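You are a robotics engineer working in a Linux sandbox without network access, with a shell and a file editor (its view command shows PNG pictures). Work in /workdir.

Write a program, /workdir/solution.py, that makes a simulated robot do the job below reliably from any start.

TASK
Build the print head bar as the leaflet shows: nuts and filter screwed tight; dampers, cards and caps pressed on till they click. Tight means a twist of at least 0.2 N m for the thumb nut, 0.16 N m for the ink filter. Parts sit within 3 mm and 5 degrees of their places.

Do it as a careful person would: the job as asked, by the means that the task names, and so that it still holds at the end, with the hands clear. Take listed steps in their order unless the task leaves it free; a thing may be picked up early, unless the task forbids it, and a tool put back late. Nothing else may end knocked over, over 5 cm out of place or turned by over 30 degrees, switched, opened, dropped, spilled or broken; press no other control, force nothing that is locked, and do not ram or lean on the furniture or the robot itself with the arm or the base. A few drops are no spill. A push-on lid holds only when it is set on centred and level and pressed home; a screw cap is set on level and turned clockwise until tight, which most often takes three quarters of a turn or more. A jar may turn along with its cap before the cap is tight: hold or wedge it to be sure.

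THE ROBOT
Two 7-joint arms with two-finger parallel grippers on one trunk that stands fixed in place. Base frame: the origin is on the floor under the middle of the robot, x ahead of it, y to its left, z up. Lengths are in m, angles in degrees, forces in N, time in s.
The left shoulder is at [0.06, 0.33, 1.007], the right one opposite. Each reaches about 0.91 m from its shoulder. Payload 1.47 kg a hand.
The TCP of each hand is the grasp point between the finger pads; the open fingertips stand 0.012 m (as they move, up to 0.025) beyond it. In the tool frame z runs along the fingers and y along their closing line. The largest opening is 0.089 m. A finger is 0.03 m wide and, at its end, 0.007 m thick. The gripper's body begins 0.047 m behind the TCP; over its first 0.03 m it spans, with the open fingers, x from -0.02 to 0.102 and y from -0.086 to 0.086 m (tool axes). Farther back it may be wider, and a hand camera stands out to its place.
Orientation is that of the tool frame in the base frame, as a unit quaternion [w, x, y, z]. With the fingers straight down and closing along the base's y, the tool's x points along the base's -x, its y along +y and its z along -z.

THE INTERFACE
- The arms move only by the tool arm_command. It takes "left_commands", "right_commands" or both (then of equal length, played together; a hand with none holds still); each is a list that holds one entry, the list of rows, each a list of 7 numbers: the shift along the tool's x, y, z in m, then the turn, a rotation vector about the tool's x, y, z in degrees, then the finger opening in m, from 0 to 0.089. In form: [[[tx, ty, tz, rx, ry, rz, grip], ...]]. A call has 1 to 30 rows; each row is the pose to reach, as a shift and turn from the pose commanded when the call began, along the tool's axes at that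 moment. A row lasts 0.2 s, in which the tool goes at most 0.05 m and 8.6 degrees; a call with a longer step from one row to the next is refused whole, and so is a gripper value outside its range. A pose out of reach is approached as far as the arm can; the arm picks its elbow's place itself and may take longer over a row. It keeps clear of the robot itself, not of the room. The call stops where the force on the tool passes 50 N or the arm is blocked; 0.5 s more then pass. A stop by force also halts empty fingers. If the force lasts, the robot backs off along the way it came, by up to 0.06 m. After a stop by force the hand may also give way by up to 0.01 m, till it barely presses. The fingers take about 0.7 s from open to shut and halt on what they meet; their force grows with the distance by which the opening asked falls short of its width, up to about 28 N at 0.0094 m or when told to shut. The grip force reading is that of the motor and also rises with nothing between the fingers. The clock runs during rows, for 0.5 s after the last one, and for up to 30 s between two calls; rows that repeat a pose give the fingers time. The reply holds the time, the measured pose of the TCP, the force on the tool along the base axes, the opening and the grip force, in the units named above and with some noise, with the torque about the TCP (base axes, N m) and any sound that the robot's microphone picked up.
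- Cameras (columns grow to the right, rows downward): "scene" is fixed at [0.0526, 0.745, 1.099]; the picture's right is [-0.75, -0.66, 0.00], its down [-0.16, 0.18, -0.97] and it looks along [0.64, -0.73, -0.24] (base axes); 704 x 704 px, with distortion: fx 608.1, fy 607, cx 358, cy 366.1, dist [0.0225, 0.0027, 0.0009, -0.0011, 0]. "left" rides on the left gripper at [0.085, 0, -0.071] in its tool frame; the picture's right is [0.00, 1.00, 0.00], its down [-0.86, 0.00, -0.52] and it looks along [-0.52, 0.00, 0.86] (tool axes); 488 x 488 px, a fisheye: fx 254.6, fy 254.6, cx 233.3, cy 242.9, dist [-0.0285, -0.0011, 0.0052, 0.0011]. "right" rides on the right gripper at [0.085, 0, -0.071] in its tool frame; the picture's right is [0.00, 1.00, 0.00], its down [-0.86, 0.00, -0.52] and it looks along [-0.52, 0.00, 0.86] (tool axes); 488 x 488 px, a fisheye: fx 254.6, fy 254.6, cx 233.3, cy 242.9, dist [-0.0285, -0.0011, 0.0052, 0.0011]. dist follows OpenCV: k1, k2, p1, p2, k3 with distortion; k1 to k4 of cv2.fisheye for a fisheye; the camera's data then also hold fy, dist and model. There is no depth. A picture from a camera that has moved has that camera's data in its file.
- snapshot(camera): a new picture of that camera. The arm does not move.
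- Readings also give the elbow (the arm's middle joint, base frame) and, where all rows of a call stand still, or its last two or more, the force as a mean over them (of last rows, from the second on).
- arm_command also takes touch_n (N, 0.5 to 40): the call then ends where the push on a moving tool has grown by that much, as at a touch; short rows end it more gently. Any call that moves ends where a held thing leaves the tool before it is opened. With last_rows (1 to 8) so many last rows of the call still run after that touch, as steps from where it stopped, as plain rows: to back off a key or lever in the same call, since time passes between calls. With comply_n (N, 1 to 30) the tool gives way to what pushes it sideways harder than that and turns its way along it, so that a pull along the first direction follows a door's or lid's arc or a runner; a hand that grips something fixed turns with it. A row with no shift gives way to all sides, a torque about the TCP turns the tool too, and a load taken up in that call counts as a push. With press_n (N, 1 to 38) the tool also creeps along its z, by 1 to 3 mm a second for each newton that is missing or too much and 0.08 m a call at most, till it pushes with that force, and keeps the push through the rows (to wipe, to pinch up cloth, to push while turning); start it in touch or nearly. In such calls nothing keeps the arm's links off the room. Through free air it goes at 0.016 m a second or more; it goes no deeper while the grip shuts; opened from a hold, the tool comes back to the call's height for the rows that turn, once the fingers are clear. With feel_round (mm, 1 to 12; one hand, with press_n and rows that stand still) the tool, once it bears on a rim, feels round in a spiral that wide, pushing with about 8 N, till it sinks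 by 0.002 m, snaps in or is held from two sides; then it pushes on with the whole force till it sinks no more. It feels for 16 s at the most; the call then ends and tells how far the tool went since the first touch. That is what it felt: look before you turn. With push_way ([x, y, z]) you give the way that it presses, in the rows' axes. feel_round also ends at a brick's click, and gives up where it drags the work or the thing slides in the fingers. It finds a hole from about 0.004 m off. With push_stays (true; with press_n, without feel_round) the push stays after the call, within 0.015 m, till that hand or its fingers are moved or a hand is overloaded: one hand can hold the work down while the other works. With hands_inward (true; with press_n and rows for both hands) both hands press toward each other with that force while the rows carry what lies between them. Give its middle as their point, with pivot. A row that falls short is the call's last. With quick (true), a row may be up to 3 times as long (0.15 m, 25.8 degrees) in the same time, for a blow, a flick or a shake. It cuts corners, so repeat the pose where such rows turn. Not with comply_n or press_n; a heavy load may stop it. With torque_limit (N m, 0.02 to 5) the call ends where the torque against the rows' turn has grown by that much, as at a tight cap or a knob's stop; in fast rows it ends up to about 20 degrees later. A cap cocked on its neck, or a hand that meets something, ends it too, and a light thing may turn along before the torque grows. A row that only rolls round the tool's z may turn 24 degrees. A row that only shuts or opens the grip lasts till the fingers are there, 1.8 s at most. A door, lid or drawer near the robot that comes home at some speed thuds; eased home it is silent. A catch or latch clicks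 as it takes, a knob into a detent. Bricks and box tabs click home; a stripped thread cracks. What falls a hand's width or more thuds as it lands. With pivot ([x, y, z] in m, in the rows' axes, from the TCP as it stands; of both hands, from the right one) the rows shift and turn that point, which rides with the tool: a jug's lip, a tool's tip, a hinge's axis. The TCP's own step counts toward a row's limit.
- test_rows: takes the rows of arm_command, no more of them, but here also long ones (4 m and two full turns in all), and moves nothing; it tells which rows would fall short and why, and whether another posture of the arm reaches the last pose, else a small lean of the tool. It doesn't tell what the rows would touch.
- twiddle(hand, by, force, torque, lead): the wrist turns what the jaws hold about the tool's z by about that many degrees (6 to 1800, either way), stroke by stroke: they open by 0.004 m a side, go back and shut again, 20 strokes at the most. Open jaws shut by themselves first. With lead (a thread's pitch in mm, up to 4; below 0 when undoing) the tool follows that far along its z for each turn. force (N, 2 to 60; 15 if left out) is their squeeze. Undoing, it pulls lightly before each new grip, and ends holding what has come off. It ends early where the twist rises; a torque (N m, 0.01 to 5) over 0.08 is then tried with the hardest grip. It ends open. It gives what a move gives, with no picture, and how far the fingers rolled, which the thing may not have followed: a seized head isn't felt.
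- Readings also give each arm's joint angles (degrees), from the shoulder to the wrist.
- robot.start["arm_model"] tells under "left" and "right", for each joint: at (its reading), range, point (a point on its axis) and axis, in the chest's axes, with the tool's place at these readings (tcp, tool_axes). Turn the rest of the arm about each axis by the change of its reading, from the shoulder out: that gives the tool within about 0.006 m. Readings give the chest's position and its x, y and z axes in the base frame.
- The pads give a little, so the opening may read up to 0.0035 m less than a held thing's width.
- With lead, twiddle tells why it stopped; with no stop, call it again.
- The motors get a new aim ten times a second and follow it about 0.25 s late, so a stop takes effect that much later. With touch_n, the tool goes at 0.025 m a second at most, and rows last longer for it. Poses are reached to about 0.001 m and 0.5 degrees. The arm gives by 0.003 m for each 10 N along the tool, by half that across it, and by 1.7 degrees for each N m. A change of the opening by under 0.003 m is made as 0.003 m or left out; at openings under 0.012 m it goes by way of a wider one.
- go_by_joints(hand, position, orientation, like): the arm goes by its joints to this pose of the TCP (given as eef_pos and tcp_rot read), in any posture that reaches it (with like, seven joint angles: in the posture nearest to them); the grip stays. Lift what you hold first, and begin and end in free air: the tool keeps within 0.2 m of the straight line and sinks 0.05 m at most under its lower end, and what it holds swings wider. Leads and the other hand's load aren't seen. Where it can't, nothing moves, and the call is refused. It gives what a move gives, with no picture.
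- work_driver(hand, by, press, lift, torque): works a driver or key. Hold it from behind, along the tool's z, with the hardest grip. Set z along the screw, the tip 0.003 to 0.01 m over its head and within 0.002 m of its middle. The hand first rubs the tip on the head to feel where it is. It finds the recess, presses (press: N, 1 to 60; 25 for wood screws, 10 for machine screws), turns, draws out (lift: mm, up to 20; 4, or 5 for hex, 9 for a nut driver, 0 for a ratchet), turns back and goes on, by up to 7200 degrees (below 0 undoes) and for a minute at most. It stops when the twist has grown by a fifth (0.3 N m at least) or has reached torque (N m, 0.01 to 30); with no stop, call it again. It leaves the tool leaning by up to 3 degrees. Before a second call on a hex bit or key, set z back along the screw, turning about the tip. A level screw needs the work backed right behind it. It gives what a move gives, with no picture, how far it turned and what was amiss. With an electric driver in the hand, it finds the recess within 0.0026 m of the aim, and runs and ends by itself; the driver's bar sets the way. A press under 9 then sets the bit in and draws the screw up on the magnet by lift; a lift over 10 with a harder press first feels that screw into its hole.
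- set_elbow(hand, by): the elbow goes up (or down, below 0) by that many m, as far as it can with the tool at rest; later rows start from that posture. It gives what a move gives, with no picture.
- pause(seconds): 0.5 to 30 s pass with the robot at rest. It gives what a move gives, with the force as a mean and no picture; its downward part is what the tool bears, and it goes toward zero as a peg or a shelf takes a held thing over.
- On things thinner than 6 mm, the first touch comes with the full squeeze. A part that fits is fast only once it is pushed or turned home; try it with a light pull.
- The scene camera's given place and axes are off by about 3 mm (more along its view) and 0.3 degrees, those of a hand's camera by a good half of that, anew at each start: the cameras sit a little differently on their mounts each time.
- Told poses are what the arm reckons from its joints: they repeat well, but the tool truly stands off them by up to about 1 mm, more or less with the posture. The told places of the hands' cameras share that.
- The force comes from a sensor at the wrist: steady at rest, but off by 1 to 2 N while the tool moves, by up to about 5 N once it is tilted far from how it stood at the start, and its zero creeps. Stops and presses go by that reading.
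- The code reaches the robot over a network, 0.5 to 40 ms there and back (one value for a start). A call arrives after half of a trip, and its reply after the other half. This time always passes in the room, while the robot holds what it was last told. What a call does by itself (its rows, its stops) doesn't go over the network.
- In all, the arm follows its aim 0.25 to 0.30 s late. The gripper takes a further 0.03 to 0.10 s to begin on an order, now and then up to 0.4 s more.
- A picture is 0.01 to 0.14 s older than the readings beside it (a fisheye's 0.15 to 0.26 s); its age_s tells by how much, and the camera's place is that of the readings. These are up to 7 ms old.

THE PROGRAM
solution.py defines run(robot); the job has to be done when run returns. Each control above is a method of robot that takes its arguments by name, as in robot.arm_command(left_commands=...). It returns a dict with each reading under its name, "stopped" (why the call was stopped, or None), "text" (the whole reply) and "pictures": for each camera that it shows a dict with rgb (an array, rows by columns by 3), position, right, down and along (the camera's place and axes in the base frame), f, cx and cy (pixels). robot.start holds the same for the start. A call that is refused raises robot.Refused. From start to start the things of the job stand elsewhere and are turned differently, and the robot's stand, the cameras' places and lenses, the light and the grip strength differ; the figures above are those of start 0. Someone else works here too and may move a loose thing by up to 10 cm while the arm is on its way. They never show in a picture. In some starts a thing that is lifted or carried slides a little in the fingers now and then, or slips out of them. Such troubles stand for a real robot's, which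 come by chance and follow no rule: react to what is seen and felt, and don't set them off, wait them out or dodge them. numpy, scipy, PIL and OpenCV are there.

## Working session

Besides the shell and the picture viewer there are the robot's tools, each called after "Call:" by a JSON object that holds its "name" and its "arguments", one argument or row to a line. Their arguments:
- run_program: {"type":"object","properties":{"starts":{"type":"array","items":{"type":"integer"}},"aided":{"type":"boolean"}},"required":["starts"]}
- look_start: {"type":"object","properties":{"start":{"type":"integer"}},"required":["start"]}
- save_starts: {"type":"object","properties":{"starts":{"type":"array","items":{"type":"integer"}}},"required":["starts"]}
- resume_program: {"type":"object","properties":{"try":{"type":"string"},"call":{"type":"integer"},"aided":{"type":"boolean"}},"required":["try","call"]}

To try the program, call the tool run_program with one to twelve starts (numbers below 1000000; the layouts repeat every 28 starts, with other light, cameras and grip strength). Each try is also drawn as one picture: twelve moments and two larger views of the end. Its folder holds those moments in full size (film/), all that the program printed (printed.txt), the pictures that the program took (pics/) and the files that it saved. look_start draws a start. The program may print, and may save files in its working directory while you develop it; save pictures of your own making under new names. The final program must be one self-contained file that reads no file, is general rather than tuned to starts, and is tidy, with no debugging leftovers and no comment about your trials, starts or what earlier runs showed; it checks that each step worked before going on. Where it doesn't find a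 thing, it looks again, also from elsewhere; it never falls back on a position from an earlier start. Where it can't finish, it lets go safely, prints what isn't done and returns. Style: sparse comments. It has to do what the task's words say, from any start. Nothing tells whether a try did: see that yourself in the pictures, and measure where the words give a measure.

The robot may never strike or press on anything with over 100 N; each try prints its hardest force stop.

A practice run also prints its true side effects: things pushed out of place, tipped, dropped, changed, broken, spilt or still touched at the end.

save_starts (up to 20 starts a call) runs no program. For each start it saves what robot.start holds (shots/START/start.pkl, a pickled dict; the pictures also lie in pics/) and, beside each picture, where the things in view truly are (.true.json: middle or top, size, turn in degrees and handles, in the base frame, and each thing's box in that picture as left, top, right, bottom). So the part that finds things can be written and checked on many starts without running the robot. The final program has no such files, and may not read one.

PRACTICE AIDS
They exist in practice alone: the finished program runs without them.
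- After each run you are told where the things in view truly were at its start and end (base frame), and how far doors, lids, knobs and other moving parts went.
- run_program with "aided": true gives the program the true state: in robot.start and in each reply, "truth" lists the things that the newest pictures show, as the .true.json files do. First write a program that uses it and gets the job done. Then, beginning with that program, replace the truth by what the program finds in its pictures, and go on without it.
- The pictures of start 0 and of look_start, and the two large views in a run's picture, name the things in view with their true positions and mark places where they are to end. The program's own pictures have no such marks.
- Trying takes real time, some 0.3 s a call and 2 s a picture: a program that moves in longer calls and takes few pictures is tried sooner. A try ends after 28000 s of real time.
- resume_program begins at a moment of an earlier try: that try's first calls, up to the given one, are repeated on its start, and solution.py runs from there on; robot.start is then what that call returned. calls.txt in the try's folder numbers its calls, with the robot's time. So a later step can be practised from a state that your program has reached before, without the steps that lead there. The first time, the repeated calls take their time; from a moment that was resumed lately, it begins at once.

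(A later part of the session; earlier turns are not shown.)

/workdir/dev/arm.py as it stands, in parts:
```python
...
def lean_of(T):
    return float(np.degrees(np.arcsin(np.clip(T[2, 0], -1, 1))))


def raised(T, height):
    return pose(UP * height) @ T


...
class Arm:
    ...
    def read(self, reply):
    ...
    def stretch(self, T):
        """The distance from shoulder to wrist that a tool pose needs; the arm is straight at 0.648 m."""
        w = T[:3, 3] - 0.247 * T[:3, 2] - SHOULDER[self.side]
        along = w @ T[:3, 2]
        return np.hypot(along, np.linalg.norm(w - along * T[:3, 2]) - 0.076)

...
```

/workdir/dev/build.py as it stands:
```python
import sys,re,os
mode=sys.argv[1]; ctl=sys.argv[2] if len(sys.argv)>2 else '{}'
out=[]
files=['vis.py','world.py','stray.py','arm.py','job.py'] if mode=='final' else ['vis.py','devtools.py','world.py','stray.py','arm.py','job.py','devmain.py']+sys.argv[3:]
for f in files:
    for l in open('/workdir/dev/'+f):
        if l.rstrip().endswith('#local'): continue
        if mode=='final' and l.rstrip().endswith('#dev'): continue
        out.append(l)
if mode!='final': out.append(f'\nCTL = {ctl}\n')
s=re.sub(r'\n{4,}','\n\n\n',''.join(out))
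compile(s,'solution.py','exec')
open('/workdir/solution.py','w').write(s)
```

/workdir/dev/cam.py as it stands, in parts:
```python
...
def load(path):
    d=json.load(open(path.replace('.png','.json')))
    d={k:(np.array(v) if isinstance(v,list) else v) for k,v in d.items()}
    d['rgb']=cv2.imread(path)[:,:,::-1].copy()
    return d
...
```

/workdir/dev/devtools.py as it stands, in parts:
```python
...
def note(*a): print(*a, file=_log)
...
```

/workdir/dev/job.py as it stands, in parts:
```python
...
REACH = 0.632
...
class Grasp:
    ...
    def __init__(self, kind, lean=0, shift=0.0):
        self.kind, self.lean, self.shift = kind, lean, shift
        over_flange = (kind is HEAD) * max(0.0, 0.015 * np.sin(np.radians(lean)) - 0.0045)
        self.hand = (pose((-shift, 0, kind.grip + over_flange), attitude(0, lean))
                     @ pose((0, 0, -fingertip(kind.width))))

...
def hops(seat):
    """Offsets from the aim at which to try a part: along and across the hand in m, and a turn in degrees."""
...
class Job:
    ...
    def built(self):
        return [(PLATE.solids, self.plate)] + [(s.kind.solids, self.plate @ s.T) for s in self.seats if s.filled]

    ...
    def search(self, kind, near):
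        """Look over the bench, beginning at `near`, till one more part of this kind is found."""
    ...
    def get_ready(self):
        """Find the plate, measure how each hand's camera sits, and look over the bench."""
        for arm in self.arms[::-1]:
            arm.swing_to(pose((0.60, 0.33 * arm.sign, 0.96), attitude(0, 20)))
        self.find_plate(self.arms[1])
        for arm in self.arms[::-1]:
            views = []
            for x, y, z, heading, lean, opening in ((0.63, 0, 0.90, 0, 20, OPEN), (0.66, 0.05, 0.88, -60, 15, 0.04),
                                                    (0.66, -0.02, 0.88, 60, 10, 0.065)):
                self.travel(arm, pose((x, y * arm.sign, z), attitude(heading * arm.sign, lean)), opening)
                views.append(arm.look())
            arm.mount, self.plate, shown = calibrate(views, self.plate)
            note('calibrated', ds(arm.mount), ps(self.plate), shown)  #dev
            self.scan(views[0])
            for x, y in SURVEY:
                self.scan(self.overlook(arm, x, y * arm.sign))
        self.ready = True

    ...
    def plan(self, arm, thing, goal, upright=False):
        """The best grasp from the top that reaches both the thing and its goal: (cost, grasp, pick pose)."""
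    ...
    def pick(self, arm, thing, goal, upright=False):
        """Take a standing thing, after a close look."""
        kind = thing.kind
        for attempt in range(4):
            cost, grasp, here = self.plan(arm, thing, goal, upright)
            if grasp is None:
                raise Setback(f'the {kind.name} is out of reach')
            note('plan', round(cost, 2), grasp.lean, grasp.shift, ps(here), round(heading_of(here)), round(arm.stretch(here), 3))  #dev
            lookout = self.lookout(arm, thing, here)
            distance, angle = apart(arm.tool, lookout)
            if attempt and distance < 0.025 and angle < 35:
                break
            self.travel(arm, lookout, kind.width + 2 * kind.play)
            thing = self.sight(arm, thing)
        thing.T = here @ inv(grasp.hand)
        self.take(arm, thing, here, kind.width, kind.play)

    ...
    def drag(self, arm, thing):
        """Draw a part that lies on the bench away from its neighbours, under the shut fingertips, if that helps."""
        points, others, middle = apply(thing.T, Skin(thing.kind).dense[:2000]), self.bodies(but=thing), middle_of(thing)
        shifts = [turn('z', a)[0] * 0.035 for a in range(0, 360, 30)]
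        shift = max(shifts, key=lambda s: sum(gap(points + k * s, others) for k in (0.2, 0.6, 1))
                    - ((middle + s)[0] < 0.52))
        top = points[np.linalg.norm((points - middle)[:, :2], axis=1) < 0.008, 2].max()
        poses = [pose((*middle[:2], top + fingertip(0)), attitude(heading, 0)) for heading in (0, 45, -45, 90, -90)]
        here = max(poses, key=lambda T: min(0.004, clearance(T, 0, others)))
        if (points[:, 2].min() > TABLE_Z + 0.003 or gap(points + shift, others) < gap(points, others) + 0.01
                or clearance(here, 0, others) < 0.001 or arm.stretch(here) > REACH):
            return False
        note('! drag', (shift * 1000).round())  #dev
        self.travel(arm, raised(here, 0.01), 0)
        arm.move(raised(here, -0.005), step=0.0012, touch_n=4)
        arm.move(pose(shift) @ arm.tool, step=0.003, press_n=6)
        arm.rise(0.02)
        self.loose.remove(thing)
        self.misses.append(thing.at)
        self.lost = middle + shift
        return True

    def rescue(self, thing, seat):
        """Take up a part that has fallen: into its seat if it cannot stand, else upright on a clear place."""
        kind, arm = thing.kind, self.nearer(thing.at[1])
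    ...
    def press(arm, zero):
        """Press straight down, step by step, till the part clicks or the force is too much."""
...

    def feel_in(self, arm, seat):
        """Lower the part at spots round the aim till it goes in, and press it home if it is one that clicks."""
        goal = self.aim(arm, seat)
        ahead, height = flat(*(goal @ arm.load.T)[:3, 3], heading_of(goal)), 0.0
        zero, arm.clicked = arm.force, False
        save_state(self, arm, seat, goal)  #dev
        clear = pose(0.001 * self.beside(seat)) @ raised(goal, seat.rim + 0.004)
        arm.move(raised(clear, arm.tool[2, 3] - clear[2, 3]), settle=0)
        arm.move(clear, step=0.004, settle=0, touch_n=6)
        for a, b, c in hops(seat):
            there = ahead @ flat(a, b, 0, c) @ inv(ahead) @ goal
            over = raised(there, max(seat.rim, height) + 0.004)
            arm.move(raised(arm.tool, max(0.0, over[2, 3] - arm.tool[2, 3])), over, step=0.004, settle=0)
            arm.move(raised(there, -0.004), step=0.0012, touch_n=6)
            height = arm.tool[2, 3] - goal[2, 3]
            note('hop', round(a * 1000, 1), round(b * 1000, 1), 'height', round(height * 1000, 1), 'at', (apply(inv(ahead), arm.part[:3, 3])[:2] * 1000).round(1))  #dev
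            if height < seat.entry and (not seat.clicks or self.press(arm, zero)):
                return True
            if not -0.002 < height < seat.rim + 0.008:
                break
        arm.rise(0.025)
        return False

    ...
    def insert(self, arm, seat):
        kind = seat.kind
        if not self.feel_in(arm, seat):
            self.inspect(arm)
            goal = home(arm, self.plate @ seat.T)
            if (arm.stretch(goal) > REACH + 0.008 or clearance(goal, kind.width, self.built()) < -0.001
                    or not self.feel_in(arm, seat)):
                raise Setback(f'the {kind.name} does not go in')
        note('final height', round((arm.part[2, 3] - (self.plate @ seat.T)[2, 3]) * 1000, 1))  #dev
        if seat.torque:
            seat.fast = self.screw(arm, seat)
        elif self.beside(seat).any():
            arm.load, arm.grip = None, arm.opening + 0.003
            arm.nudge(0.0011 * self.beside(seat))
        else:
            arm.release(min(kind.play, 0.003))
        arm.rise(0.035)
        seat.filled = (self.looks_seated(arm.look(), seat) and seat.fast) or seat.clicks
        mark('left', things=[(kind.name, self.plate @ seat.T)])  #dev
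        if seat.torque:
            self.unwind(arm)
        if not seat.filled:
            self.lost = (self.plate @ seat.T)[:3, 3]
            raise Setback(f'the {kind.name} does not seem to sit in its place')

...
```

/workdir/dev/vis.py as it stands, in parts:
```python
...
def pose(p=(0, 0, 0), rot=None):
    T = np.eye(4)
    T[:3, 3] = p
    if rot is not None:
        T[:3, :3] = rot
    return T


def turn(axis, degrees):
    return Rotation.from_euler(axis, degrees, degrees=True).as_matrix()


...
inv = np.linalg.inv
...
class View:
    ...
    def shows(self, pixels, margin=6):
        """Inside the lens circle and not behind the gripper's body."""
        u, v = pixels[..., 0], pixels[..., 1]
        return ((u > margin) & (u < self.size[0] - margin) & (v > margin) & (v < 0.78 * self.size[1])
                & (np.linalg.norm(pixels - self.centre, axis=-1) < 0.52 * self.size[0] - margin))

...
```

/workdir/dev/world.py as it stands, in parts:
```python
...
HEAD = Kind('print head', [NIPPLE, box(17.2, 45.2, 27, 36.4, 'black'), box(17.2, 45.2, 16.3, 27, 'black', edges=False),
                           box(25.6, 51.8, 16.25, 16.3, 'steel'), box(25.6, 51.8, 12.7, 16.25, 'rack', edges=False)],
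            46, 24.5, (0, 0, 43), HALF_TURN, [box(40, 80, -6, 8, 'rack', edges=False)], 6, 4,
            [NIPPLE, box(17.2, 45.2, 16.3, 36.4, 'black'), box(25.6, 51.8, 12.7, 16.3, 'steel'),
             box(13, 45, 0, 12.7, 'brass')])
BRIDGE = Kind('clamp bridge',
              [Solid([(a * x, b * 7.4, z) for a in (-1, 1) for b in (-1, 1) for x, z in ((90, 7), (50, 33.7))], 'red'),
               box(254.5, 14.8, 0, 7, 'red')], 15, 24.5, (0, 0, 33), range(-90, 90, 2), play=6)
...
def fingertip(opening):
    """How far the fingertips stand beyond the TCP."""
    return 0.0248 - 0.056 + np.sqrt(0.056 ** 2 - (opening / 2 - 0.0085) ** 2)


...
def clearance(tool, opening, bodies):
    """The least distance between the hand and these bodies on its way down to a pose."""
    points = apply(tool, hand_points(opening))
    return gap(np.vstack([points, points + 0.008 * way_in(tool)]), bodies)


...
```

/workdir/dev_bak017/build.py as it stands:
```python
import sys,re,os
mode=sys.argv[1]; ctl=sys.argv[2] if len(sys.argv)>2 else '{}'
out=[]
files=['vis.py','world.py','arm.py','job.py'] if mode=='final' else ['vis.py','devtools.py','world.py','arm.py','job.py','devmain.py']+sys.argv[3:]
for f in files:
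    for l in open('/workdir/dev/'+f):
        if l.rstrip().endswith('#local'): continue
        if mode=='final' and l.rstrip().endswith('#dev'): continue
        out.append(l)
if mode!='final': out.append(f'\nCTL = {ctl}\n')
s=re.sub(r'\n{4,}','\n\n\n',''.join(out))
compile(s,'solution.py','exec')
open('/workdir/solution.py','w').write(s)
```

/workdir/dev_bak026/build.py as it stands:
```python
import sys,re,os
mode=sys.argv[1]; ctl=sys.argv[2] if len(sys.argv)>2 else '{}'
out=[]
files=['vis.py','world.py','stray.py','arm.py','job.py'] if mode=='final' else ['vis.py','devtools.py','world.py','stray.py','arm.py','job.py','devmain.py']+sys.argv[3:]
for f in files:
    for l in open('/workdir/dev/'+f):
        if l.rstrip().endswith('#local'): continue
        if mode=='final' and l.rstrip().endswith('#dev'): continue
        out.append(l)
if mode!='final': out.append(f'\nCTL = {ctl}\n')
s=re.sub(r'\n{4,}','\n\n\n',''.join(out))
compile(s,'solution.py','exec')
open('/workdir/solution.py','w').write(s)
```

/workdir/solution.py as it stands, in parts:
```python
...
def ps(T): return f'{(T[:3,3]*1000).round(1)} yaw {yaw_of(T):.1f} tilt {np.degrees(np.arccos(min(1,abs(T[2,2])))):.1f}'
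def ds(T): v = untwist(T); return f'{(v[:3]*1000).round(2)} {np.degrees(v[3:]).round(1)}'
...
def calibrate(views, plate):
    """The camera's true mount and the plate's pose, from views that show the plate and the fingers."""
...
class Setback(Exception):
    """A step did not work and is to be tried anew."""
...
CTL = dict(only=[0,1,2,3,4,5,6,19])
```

```bash
cd /workdir/dev; python3 - <<'E'
s=open('job.py').read()
old='''            if (arm.stretch(goal) > REACH + 0.008 or clearance(goal, kind.width, self.built()) < -0.001
                    or not self.feel_in(arm, seat)):
'''
new='''            if (arm.stretch(goal) > REACH + 0.008 or clearance(goal, kind.width, self.built()) < -0.001
                    or seat.torque and abs(lean_of(goal)) > 3 or not self.feel_in(arm, seat)):
'''
assert old in s
open('job.py','w').write(s.replace(old,new))
E
cat > hks.py <<'E'
def slide_test(job, st):
    import re
    n = int(re.search(r'start(\d+)', os.getcwd())[1])
    rng = np.random.default_rng(n)
    size, todo, now = CTL['angles'][n % len(CTL['angles'])], list(CTL['slides']), []
    fill, take = Job.fill, Job.take
    def fill2(self, seat):
        now[:] = [_SEATS.index(seat)]
        return fill(self, seat)
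    def take2(self, arm, thing, here, width, play):
        if now[0] not in todo or thing.stray:
            return take(self, arm, thing, here, width, play)
        ang = size * rng.choice([-1, 1]) * (0.3 if thing.kind is BRIDGE else 1)
        if arm.stretch(here) > 0.6 and ang < 0: ang = -ang
        c = pose((0, 0, fingertip(width) - 0.005))
        dz, dx = rng.uniform(0, 0.003) + (thing.kind is HEAD) * 0.015 * abs(np.sin(np.radians(ang))), rng.uniform(-0.0015, 0.0015)
        real = raised(here @ c @ pose((dx, 0, 0), turn('y', ang)) @ inv(c), dz)
        believed = inv(here) @ thing.T
        take(self, arm, thing, real, width, play)
        todo.remove(now[0])
        note(f'! SLIDE {ang:.0f} dx{dx*1000:.1f} dz{dz*1000:.1f}')
        arm.load.T = believed
    Job.fill, Job.take = fill2, take2
E
python3 build.py dev "dict(hook='slide_test',angles=[4,7,11,16],slides=[0,2,4,5,6,7,11,15,17,19],only=[0,1,2,3,4,5,6,7,11,15,17,19],tries=8,limit=2600)" hks.py
```

```text
(no output)
```

Call:
{"name": "run_program", "arguments": {
  "starts": [521,522,523,524]
}}

```text
start 521: the program ran to its end; ended at 1195 s after 481 calls; force stops 0; side effects: none; picture: runs/035_start521/film.png
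truly, at the start (base frame, m): print head middle [0.7, 0.379, 0.768], turned -68.0 degrees; print head middle [0.724, 0.318, 0.768], turned -68.0 degrees; print head middle [0.749, 0.257, 0.768], turned -68.0 degrees; print head middle [0.773, 0.195, 0.768], turned -68.0 degrees; clamp bridge middle [0.574, 0.013, 0.757], turned -84.0 degrees; ink heater middle [0.594, -0.297, 0.768], turned -89.0 degrees; level sensor middle [0.595, -0.353, 0.766], turned -89.0 degrees; ink damper middle [0.611, 0.424, 0.752], turned -128.0 degrees; ink damper middle [0.612, 0.362, 0.752], turned -95.0 degrees; ink damper middle [0.592, 0.277, 0.752], turned -126.0 degrees; ink damper middle [0.592, 0.172, 0.752], turned -118.0 degrees; thumb nut middle [0.531, 0.345, 0.755], turned -64.0 degrees; thumb nut middle [0.534, 0.257, 0.755], turned -129.0 degrees; driver card middle [0.798, -0.238, 0.77], turned -104.0 degrees; driver card middle [0.786, -0.284, 0.77], turned -104.0 degrees; driver card middle [0.774, -0.331, 0.77], turned -104.0 degrees
truly, at the end (base frame, m): print head middle [0.673, 0.022, 0.776], turned -90.0 degrees; print head middle [0.672, -0.066, 0.776], turned -90.0 degrees; print head middle [0.707, 0.066, 0.776], turned -90.0 degrees; print head middle [0.707, -0.022, 0.776], turned -90.0 degrees; clamp bridge middle [0.69, 0.0, 0.789], turned -90.0 degrees; ink heater middle [0.594, -0.297, 0.768], turned -89.0 degrees; level sensor middle [0.631, -0.005, 0.788], turned -88.0 degrees; ink damper middle [0.611, 0.424, 0.752], turned -128.0 degrees; ink damper middle [0.612, 0.362, 0.752], turned -95.0 degrees; ink damper middle [0.592, 0.277, 0.752], turned -126.0 degrees; ink damper middle [0.707, -0.022, 0.805], turned -116.0 degrees; thumb nut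 middle [0.69, -0.118, 0.795], turned -83.0 degrees; thumb nut middle [0.69, 0.118, 0.795], turned -154.0 degrees; driver card middle [0.743, 0.066, 0.795], turned -90.0 degrees; driver card middle [0.786, -0.284, 0.77], turned -104.0 degrees; driver card middle [0.774, -0.331, 0.77], turned -104.0 degrees
unfilled [8, 9, 10, 12, 13, 14, 16, 18]

start 522: the program ran to its end; ended at 1425 s after 610 calls; force stops 0; side effects: none; picture: runs/035_start522/film.png
truly, at the start (base frame, m): print head middle [0.751, 0.388, 0.768], turned -84.0 degrees; print head middle [0.757, 0.323, 0.768], turned -84.0 degrees; print head middle [0.764, 0.257, 0.768], turned -84.0 degrees; print head middle [0.771, 0.191, 0.768], turned -84.0 degrees; clamp bridge middle [0.556, 0.077, 0.757], turned -93.0 degrees; ink heater middle [0.534, -0.238, 0.768], turned -61.0 degrees; level sensor middle [0.56, -0.287, 0.766], turned -61.0 degrees; ink damper middle [0.639, 0.4, 0.752], turned -107.0 degrees; ink damper middle [0.689, 0.273, 0.752], turned -80.0 degrees; ink damper middle [0.642, 0.161, 0.752], turned -59.0 degrees; ink damper middle [0.694, 0.233, 0.752], turned -111.0 degrees; thumb nut middle [0.574, 0.384, 0.755], turned -115.0 degrees; thumb nut middle [0.518, 0.29, 0.755], turned -99.0 degrees; driver card middle [0.697, -0.216, 0.77], turned -82.0 degrees; driver card middle [0.704, -0.264, 0.77], turned -82.0 degrees; driver card middle [0.711, -0.311, 0.77], turned -82.0 degrees
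truly, at the end (base frame, m): print head middle [0.672, 0.022, 0.776], turned -90.0 degrees; print head middle [0.672, -0.066, 0.776], turned -90.0 degrees; print head middle [0.707, 0.066, 0.776], turned -90.0 degrees; print head middle [0.707, -0.023, 0.776], turned -90.0 degrees; clamp bridge middle [0.689, 0.0, 0.789], turned -90.0 degrees; ink heater middle [0.534, -0.238, 0.768], turned -61.0 degrees; level sensor middle [0.631, -0.005, 0.788], turned -60.0 degrees; ink damper middle [0.639, 0.4, 0.752], turned -107.0 degrees; ink damper middle [0.689, 0.273, 0.752], turned -80.0 degrees; ink damper middle [0.707, -0.023, 0.805], turned -103.0 degrees; ink damper middle [0.694, 0.233, 0.752], turned -111.0 degrees; thumb nut middle [0.689, -0.118, 0.795], turned -143.0 degrees; thumb nut middle [0.689, 0.118, 0.795], turned 84.0 degrees; driver card middle [0.742, 0.066, 0.795], turned -91.0 degrees; driver card middle [0.704, -0.264, 0.77], turned -82.0 degrees; driver card middle [0.711, -0.311, 0.77], turned -82.0 degrees
Setback: the print head does not go in
Setback: the print head met something on its way down
Setback: the ink filter is out of reach
unfilled [8, 9, 10, 12, 13, 14, 16, 18]

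start 523: the program ran to its end; ended at 1740 s after 783 calls; force stops 0; side effects: none; picture: runs/035_start523/film.png
truly, at the start (base frame, m): print head middle [0.712, 0.381, 0.768], turned -60.0 degrees; print head middle [0.745, 0.324, 0.768], turned -60.0 degrees; print head middle [0.778, 0.267, 0.768], turned -60.0 degrees; print head middle [0.811, 0.209, 0.768], turned -60.0 degrees; clamp bridge middle [0.555, -0.09, 0.757], turned -88.0 degrees; ink heater middle [0.546, -0.305, 0.768], turned -89.0 degrees; level sensor middle [0.547, -0.361, 0.766], turned -89.0 degrees; ink damper middle [0.594, 0.411, 0.752], turned -86.0 degrees; ink damper middle [0.572, 0.336, 0.752], turned -103.0 degrees; ink damper middle [0.608, 0.166, 0.752], turned -68.0 degrees; ink damper middle [0.566, 0.202, 0.752], turned -56.0 degrees; thumb nut middle [0.53, 0.32, 0.755], turned -85.0 degrees; thumb nut middle [0.522, 0.252, 0.755], turned -100.0 degrees; driver card middle [0.815, -0.237, 0.77], turned -111.0 degrees; driver card middle [0.798, -0.282, 0.77], turned -111.0 degrees; driver card middle [0.78, -0.326, 0.77], turned -111.0 degrees
truly, at the end (base frame, m): print head middle [0.672, 0.021, 0.776], turned -90.0 degrees; print head middle [0.672, -0.067, 0.776], turned -90.0 degrees; print head middle [0.707, 0.066, 0.776], turned -90.0 degrees; print head middle [0.707, -0.022, 0.776], turned -90.0 degrees; clamp bridge middle [0.69, -0.001, 0.789], turned -90.0 degrees; ink heater middle [0.546, -0.305, 0.768], turned -89.0 degrees; level sensor middle [0.631, -0.005, 0.788], turned -89.0 degrees; ink damper middle [0.594, 0.411, 0.752], turned -86.0 degrees; ink damper middle [0.572, 0.336, 0.752], turned -103.0 degrees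; ink damper middle [0.707, -0.022, 0.805], turned -98.0 degrees; ink damper middle [0.566, 0.202, 0.752], turned -56.0 degrees; thumb nut middle [0.689, -0.118, 0.795], turned -105.0 degrees; thumb nut middle [0.69, 0.118, 0.795], turned 172.0 degrees; driver card middle [0.743, 0.065, 0.795], turned 90.0 degrees; driver card middle [0.798, -0.282, 0.77], turned -111.0 degrees; driver card middle [0.78, -0.326, 0.77], turned -111.0 degrees
Setback: the print head does not go in
Setback: the thumb nut does not seem to sit in its place
Setback: the driver card does not go in
unfilled [8, 9, 10, 12, 13, 14, 16, 18]

start 524: the program ran to its end; ended at 1075 s after 399 calls; force stops 0; side effects: none; picture: runs/035_start524/film.png
truly, at the start (base frame, m): print head middle [0.686, 0.396, 0.768], turned -84.0 degrees; print head middle [0.693, 0.33, 0.768], turned -84.0 degrees; print head middle [0.699, 0.265, 0.768], turned -84.0 degrees; print head middle [0.705, 0.199, 0.768], turned -84.0 degrees; clamp bridge middle [0.543, -0.006, 0.757], turned -91.0 degrees; ink heater middle [0.564, -0.236, 0.768], turned -75.0 degrees; level sensor middle [0.579, -0.29, 0.766], turned -75.0 degrees; ink damper middle [0.547, 0.402, 0.752], turned -108.0 degrees; ink damper middle [0.622, 0.367, 0.752], turned -76.0 degrees; ink damper middle [0.509, 0.272, 0.752], turned -73.0 degrees; ink damper middle [0.529, 0.155, 0.752], turned -85.0 degrees; thumb nut middle [0.518, 0.317, 0.755], turned -67.0 degrees; thumb nut middle [0.59, 0.179, 0.755], turned -79.0 degrees; driver card middle [0.723, -0.194, 0.77], turned -89.0 degrees; driver card middle [0.724, -0.242, 0.77], turned -89.0 degrees; driver card middle [0.724, -0.29, 0.77], turned -89.0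 degrees
truly, at the end (base frame, m): print head middle [0.673, 0.021, 0.776], turned -90.0 degrees; print head middle [0.671, -0.067, 0.776], turned -90.0 degrees; print head middle [0.708, 0.066, 0.776], turned -91.0 degrees; print head middle [0.707, -0.022, 0.776], turned -91.0 degrees; clamp bridge middle [0.69, 0.0, 0.789], turned -90.0 degrees; ink heater middle [0.564, -0.236, 0.768], turned -75.0 degrees; level sensor middle [0.631, -0.005, 0.788], turned -76.0 degrees; ink damper middle [0.547, 0.402, 0.752], turned -108.0 degrees; ink damper middle [0.622, 0.367, 0.752], turned -76.0 degrees; ink damper middle [0.509, 0.272, 0.752], turned -73.0 degrees; ink damper middle [0.707, -0.022, 0.805], turned -84.0 degrees; thumb nut middle [0.689, -0.118, 0.795], turned -94.0 degrees; thumb nut middle [0.69, 0.118, 0.795], turned -107.0 degrees; driver card middle [0.743, 0.066, 0.795], turned -90.0 degrees; driver card middle [0.723, -0.242, 0.77], turned -89.0 degrees; driver card middle [0.724, -0.29, 0.77], turned -89.0 degrees
unfilled [8, 9, 10, 12, 13, 14, 16, 18]
```

```bash
cd /workdir/dev; python3 sm.py 035 | sed -E 's/ P[0-9.]+\/[0-9-]+\/[0-9-]+//' | cut -c1-260
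```

```text
# 035_start521
 0 head c36 {SLIDE 7 dx-0.1 dz2.6} 7.3 l=7.4
 2 head c80 {SLIDE 7 dx1.0 dz2.0} 15.4 15.8 15.3 15.6 15.4 16.4 15.3 15.8 7.0 l=7.1
 4 brid c138 {SLIDE 2 dx-1.3 dz0.1} 0.7 l=0.7
 5 nut c159 {SLIDE 7 dx0.9 dz1.0} 7.3 l=7.3 tw1090 tw900 tw182T tw300
 6 nut c188 {SLIDE -7 dx-0.1 dz0.9}
 7 damp c233 {SLIDE 7 dx0.6 dz1.3} 13.2 13.5 2.2 snap22N l=-1.3
11 card c268 {SLIDE -7 dx0.9 dz1.2} 6.3 NOSNAP12N 6.2 NOSNAP12N 6.0 NOSNAP12N 6.0 NOSNAP12N 5.9 NOSNAP12N 6.2 snap15N r=-2.1
15 cap c334 {SLIDE 7 dx-1.5 dz0.5} 2.9 snap20N r=1.0
17 sens c363 {SLIDE 7 dx-0.1 dz0.4} 22.6 22.9 22.6 23.0 23.1 22.6 22.4 23.0 21.9 22.9 22.8 22.4 22.5 23.0 22.8 22.8 22.8 11.8 22.3 {insp [-2.9 0.0 -1] [-0 4.5 0] 0.9} 0.5 r=0.5
19 filt c438 {SLIDE -7 dx-0.3 dz0.8}
# 035_start522
 0 head c36 {SLIDE 11 dx1.5 dz4.8} 20.4 20.6 20.2 20.7 21.0 20.5 20.2 20.8 19.7 21.0 20.7 21.1 {insp [-7.2 -0.0 5.9] [-0.1 22.4 0] 0.58} <head does not go in c87>
 0 head c87 <head met something on its way down c91>
 0 head c91 {S16 [521 -142 755] [0.9 -0.0 -0.1] q0.80} {pinch 0.61 w0.052 T tilt 7.0 -1} {insp [0.0 -0.0 -0.9] [0 -3.5 0] 0.78} 1.9 l=1.9
 2 head c172 {SLIDE -11 dx1.5 dz3.5} 18.3 18.4 18.5 19.3 18.3 19.7 20.2 13.7 18.8 19.9 13.4 5.9 l=5.9
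 4 brid c236 {SLIDE -3 dx-1.1 dz2.0} 21.4 2.5 l=2.5
 5 nut c259 {SLIDE -11 dx-1.1 dz1.2} 10.3 9.8 10.2 9.9 10.1 10.0 10.3 9.3 l=9.3 tw1090 tw900 tw310T tw80T
 6 nut c302 {SLIDE 11 dx-1.1 dz3.0}
 7 damp c347 {SLIDE 11 dx0.5 dz2.5} 15.2 15.7 {insp [-4.9 0.1 -2.7] [0.2 11.2 -0] 0.4} 1.2 snap19N l=-0.3
11 card c394 {SLIDE -11 dx-1.5 dz0.2} -3.5 NOSNAP22N {insp [7.6 -0.0 3.9] [-0.1 -12 0.7] 0.75} 5.8 snap12N r=-2.2
15 cap c451 {SLIDE 11 dx-1.4 dz1.6} 12.0 12.1 4.5 snap23N r=-0.9
17 sens c486 {SLIDE -11 dx1.1 dz2.8} 25.3 25.2 25.6 25.2 25.4 25.6 25.5 18.2 25.8 24.5 24.2 25.7 25.8 25.7 25.6 18.0 18.5 26.1 26.1 {insp [4.4 0.0 -3.8] [0 -11.6 0] 0.9} 0.2 r=0.2
19 filt c562 <filter is out reach c567>
19 filt c567 {SLIDE 11 dx-0.8 dz2.0}
# 035_start523
 0 head c36 {SLIDE -16 dx-0.5 dz7.1} 17.5 17.9 17.8 17.9 17.9 17.9 18.2 17.3 18.3 17.4 17.4 18.0 18.3 17.9 18.3 17.1 17.2 18.0 18.3 {insp [10.8 -0.1 -2.0] [-0.2 -14.9 -0] 0.91} 13.8 0.9 l=1.0
 2 head c139 {SLIDE -16 dx0.6 dz5.9} 19.8 19.4 20.1 19.5 19.4 19.8 19.9 18.8 20.4 19.2 19.1 20.6 20.8 20.7 20.8 18.6 18.4 20.4 20.8 {insp [9.6 0.0 -4.7] [-0.2 -17.3 -0] 0.73} <head does not go in c201>
 2 head c201 {S26 [550 98 740] [0.0 -0.0 1] q0.74} {direct 0.4 10 0} {insp [0.9 -0.0 -0.2] [-0.4 -1.5 -0] 0.66} 0.8 l=0.8
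 4 brid c264 {SLIDE -5 dx0.9 dz0.9} 1.4 r=1.3
 5 nut c286 {SLIDE -16 dx-0.5 dz0.3} 9.8 9.6 9.9 9.7 9.7 9.7 9.5 9.1 l=9.1 tw190 tw0 tw0 tw0 tw0 <nut does not seem to sit in its place c334>
 5 nut c334 {S42 [668 110 780] [-0.9 0.4 -0.0] q0.93} {pinch 5.6 w0.013 T tilt 23.0 -24}
 6 nut c403 {SLIDE 16 dx-1.5 dz0.2}
 7 damp c448 {SLIDE 16 dx0.6 dz1.5} 11.2 11.6 10.8 11.6 11.7 11.2 11.0 12.1 2.1 NOSNAP22N {insp [-4.1 -0.0 0.8] [-0.1 14.5 0] 0.41} 4.3 snap17N l=0.0
11 card c518 {SLIDE -16 dx0.0 dz0.3} -3.3 NOSNAP25N {insp [9.1 0.0 2.3] [0.1 -17 0.3] 0.67} <card does not go in c555>
11 card c555 {S65 [535 0 746] [1 -0.0 0] q0.97} {pinch 0.79 w0.036 T tilt 0.3 -1} {insp [-1.5 0.0 -2.0] [0.2 2.2 0.4] 0.7} 4.2 snap12N l=-2.3
15 cap c620 {SLIDE -16 dx0.2 dz0.3} 11.2 11.1 12.0 11.2 11.4 11.4 11.4 4.4 snap20N r=0.4
17 sens c665 {SLIDE 16 dx0.0 dz0.8} 22.5 22.9 22.5 22.9 22.7 22.6 22.6 23.0 22.1 22.9 23.0 22.4 22.4 22.7 22.8 23.1 22.8 22.1 22.3 {insp [-9.3 -0.0 0.5] [-0 18.6 0] 0.86} 0.6 r=0.6
19 filt c740 {SLIDE -16 dx-1.2 dz1.6}
# 035_start524
 0 head c36 {SLIDE -4 dx-0.4 dz2.6} 15.3 2.4 l=2.4
 2 head c80 {SLIDE -4 dx0.7 dz1.8} 13.6 2.3 l=2.3
 4 brid c125 {SLIDE 1 dx0.6 dz2.3} 2.5 l=2.5
 5 nut c147 {SLIDE 4 dx0.2 dz0.3} 6.6 l=6.6 tw1090 tw900 tw182T tw259T
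 6 nut c176 {SLIDE 4 dx-0.9 dz0.2}
 7 damp c221 {SLIDE -4 dx-0.1 dz0.8} 7.3 3.4 snap13N l=1.7
11 card c250 {SLIDE 4 dx0.0 dz1.5} 8.6 NOSNAP13N 8.7 NOSNAP12N 8.5 NOSNAP13N 8.5 NOSNAP13N 8.0 snap14N r=0.2
15 cap c308 {SLIDE 4 dx-0.7 dz0.3} 2.8 snap12N r=1.4
17 sens c335 {SLIDE -4 dx-0.4 dz1.0} 2.6 r=2.6
19 filt c357 {SLIDE -4 dx1.5 dz2.8}
```

```bash
cd /workdir/dev; python3 sm.py 035 -a | grep -E '^( 6|19) .*tw' | sed -E 's/ P[0-9.]+\/[0-9-]+\/[0-9-]+//' | cut -c1-100; grep 'fingers rolled' ../runs/035_start523/log.txt | head -3 | sed -E 's/ j=\[[^]]*\]//; s/M=\[[^]]*\]//' | cut -c1-260
```

```text
 6 nut c202 7.1 r=7.1 tw1060 tw1070 tw54T tw260T
19 filt c454 4.4 l=4.4 tw1049T tw1T
 6 nut c316 7.9 r=7.9 tw1050 tw900 tw221T tw300
19 filt c583 5.8 l=5.8 tw1050T tw1T
 6 nut c417 6.9 r=6.9 tw1060 tw890 tw243T tw172T
19 filt c756 5.2 l=5.2 tw1049T tw1T
 6 nut c190 7.0 r=7.0 tw1050 tw900 tw231T tw200T
19 filt c372 4.0 l=4.0 tw1049T tw1T
    [320] t=570.5 l p=[688.3 117.2 827.4] F=[ 0.  -0.5 -0.1]  w=0.0 g=22.7 the grip shut on nothing fingers rolled: 190.0 | strokes: 2 | stopped: the grip shut on nothing
    [322] t=573.6 l p=[687.3 116.8 826.3] F=[ 0.1 -0.7 -0.1]  w=0.0 g=22.5 the jaws are shut, and hold nothing fingers rolled: 0.0 | strokes: 0 | stopped: the jaws are shut, and hold nothing
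    [324] t=576.6 l p=[687.2 118.2 824.2] F=[ 0.1 -0.4 -0.4]  w=0.0 g=22.5 the jaws are shut, and hold nothing fingers rolled: 0.0 | strokes: 0 | stopped: the jaws are shut, and hold nothing
```

```bash
cd /workdir/dev; python3 - <<'E'
s=open('job.py').read()
def rep(a,b):
    global s
    assert s.count(a)==1,a
    s=s.replace(a,b)
rep('''                return True
            sunk = min(''','''                return True
            if arm.opening < seat.kind.width:
                break
            sunk = min(''')
rep('''    def feel_in(self, arm, seat):
''','''    def feel_in(self, arm, seat, most=None):
''')
rep("for a, b, c in hops(seat):","for a, b, c in hops(seat)[:most]:")
rep('''            if height < seat.entry and (not seat.clicks or self.press(arm, zero)):
''','''            if height < seat.entry and (not seat.clicks or arm.clicked or height > -0.002 and self.press(arm, zero)):
''')
rep('''        if not self.feel_in(arm, seat):
            self.inspect''','''        if not self.feel_in(arm, seat, 9):
            self.inspect''')
open('job.py','w').write(s)
E
grep -n 'arm.clicked' job.py; cat ../runs/029*/log.txt | grep -A1 '^hop' | grep -c snap; grep -h -B1 '^hop' ../runs/029*/log.txt | grep -c 'heard: snap'
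```

```text
591:            if arm.clicked or force[2] > (11.5 if on_rim else 22):
596:        note('pressed', arm.clicked, (arm.force - zero).round(1), ((arm.tool[:3, 3] - start) * 1000).round(1))  #dev
598:        return arm.clicked
608:        zero, arm.clicked = arm.force, False
620:            if height < seat.entry and (not seat.clicks or arm.clicked or height > -0.002 and self.press(arm, zero)):
0
0
```

```bash
cd /workdir/dev; python3 - <<'E'
s=open('vis.py').read()
if not s.startswith('"""'):
    s='''"""Builds the print head bar as its leaflet shows.

The hand cameras find the plate and the parts by fitting the outlines of simple solid models. Each part is taken after
a close look, felt into its seat, pressed or twisted home, and checked. A part that was moved or has fallen is
searched for and taken up again, from hand to hand if it lies.
"""
'''+s
open('vis.py','w').write(s)
E
python3 build.py final; awk 'length>120{print FILENAME": "FNR": "length}' ../solution.py; python3 - <<'E'
import ast,re,collections
src=open('/workdir/solution.py').read(); t=ast.parse(src)
loads=collections.Counter()
for n in ast.walk(t):
    if isinstance(n,ast.Name) and isinstance(n.ctx,ast.Load): loads[n.id]+=1
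    if isinstance(n,ast.Attribute) and isinstance(n.ctx,ast.Load): loads['.'+n.attr]+=1
for n in ast.walk(t):
    if isinstance(n,(ast.FunctionDef,ast.ClassDef)) and not n.name.startswith('__') and not loads[n.name] and not loads['.'+n.name]: print('unused def',n.name)
    if isinstance(n,ast.Attribute) and isinstance(n.ctx,ast.Store) and not loads['.'+n.attr]: print('unused attr',n.attr,n.lineno)
    if isinstance(n,ast.alias) and not loads[n.asname or n.name]: print('unused import',n.name)
    if isinstance(n,ast.FunctionDef):
        st={x.id for x in ast.walk(n) if isinstance(x,ast.Name) and isinstance(x.ctx,ast.Store)}|{a.arg for a in n.args.args}
        ld={x.id for x in ast.walk(n) if isinstance(x,ast.Name) and isinstance(x.ctx,ast.Load)}
        u=st-ld-{'_','self'}
        if u: print('unused local',n.name,u)
for n in t.body:
    if isinstance(n,ast.Assign):
        for x in ast.walk(n):
            if isinstance(x,ast.Name) and isinstance(x.ctx,ast.Store) and not loads[x.id]: print('unused const',x.id)
import builtins
defs={x.id for x in ast.walk(t) if isinstance(x,ast.Name) and isinstance(x.ctx,ast.Store)}|{n.name for n in ast.walk(t) if isinstance(n,(ast.FunctionDef,ast.ClassDef))}|{a.arg for a in ast.walk(t) if isinstance(a,ast.arg)}|{(n.asname or n.name) for n in ast.walk(t) if isinstance(n,ast.alias)}|{n.name for n in ast.walk(t) if isinstance(n,ast.ExceptHandler)}
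print('undefined',[k for k in loads if k[0]!='.' and loads[k] and k not in defs and not hasattr(builtins,k)])
E
grep -n 'self.index\|\.index' *.py | grep -v '_SEATS\|s.index(' | cut -c1-110 | head
```

```text
unused local get_ready {'shown'}
unused local pick {'cost'}
unused attr place 785
unused attr lean 911
unused attr shift 911
undefined []
id2.py:40:            o.points=pts(s,o.index); J.append((o.misfit(T,e)-r)/0.01); cols.append(k)
id3.py:38:            o.points=pts(fingers({**d,kk:d[kk]+0.01},v.w),o.index); J.append((o.misfit(T,e)-r)/0.01)
id4.py:26:                    o.points=pts(s,o.index); J.append((o.misfit(T,e)-r)/0.01); cols.append(k)
vis.py:207:        self.index = []
vis.py:225:            self.index += [(k, ring[a], ring[(a + 1) % len(ring)], s) for a, s in zip(i, share)]
vis.py:243:        self.index = np.array(self.index).reshape(-1, 4)[keep]
```

```bash
cd /workdir/dev; cat ../runs/0{23,25,27,29,30,35}*/log.txt | grep '^calibrated' | awk '{print $NF}' | sort -n | awk '{a[NR]=$1} END{print NR,a[1],a[2],a[int(NR/2)],a[NR]}'; python3 - <<'E'
def edit(f,pairs):
    s=open(f).read()
    for a,b in pairs:
        assert s.count(a)==1,a
        s=s.replace(a,b)
    open(f,'w').write(s)
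edit('vis.py',[("        self.index = []\n",""),("            self.index += [(k, ring[a], ring[(a + 1) % len(ring)], s) for a, s in zip(i, share)]\n",""),("        self.index = np.array(self.index).reshape(-1, 4)[keep]\n","")])
edit('job.py',[("        self.kind, self.lean, self.shift = kind, lean, shift\n","        self.kind = kind\n        self.lean, self.shift = lean, shift  #dev\n"),
("            cost, grasp, here = self.plan(arm, thing, goal, upright)\n            if grasp is None:","            _, grasp, here = self.plan(arm, thing, goal, upright)\n            if grasp is None:"),
("note('plan', round(cost, 2),","note('plan', round(_, 2),"),
("""            arm.mount, self.plate, shown = calibrate(views, self.plate)
            note('calibrated', ds(arm.mount), ps(self.plate), shown)  #dev
""","""            mount, plate, shown = calibrate(views, self.plate)
            note('calibrated', ds(mount), ps(plate), shown)  #dev
            if shown < 0.25:
                raise Setback(f'the {arm.side} camera does not show the plate clearly')
            arm.mount, self.plate = mount, plate
""")])
E
python3 build.py final; cp -r /workdir/dev /workdir/dev_bak036; cp ../solution.py /workdir/dev_bak036/solution_final.py; wc -l ../solution.py; grep -c 'note(\|mark(' ../solution.py
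```

```text
88 0.8208107953347984 0.8387318448225932 0.9002008421729708 0.939940916744695
1609 ../solution.py
0
```

```bash
cd /workdir/dev; md5sum ../solution.py
```

```text
6a98de63cd0b2ea71e3f47361e4e3d83  ../solution.py
```

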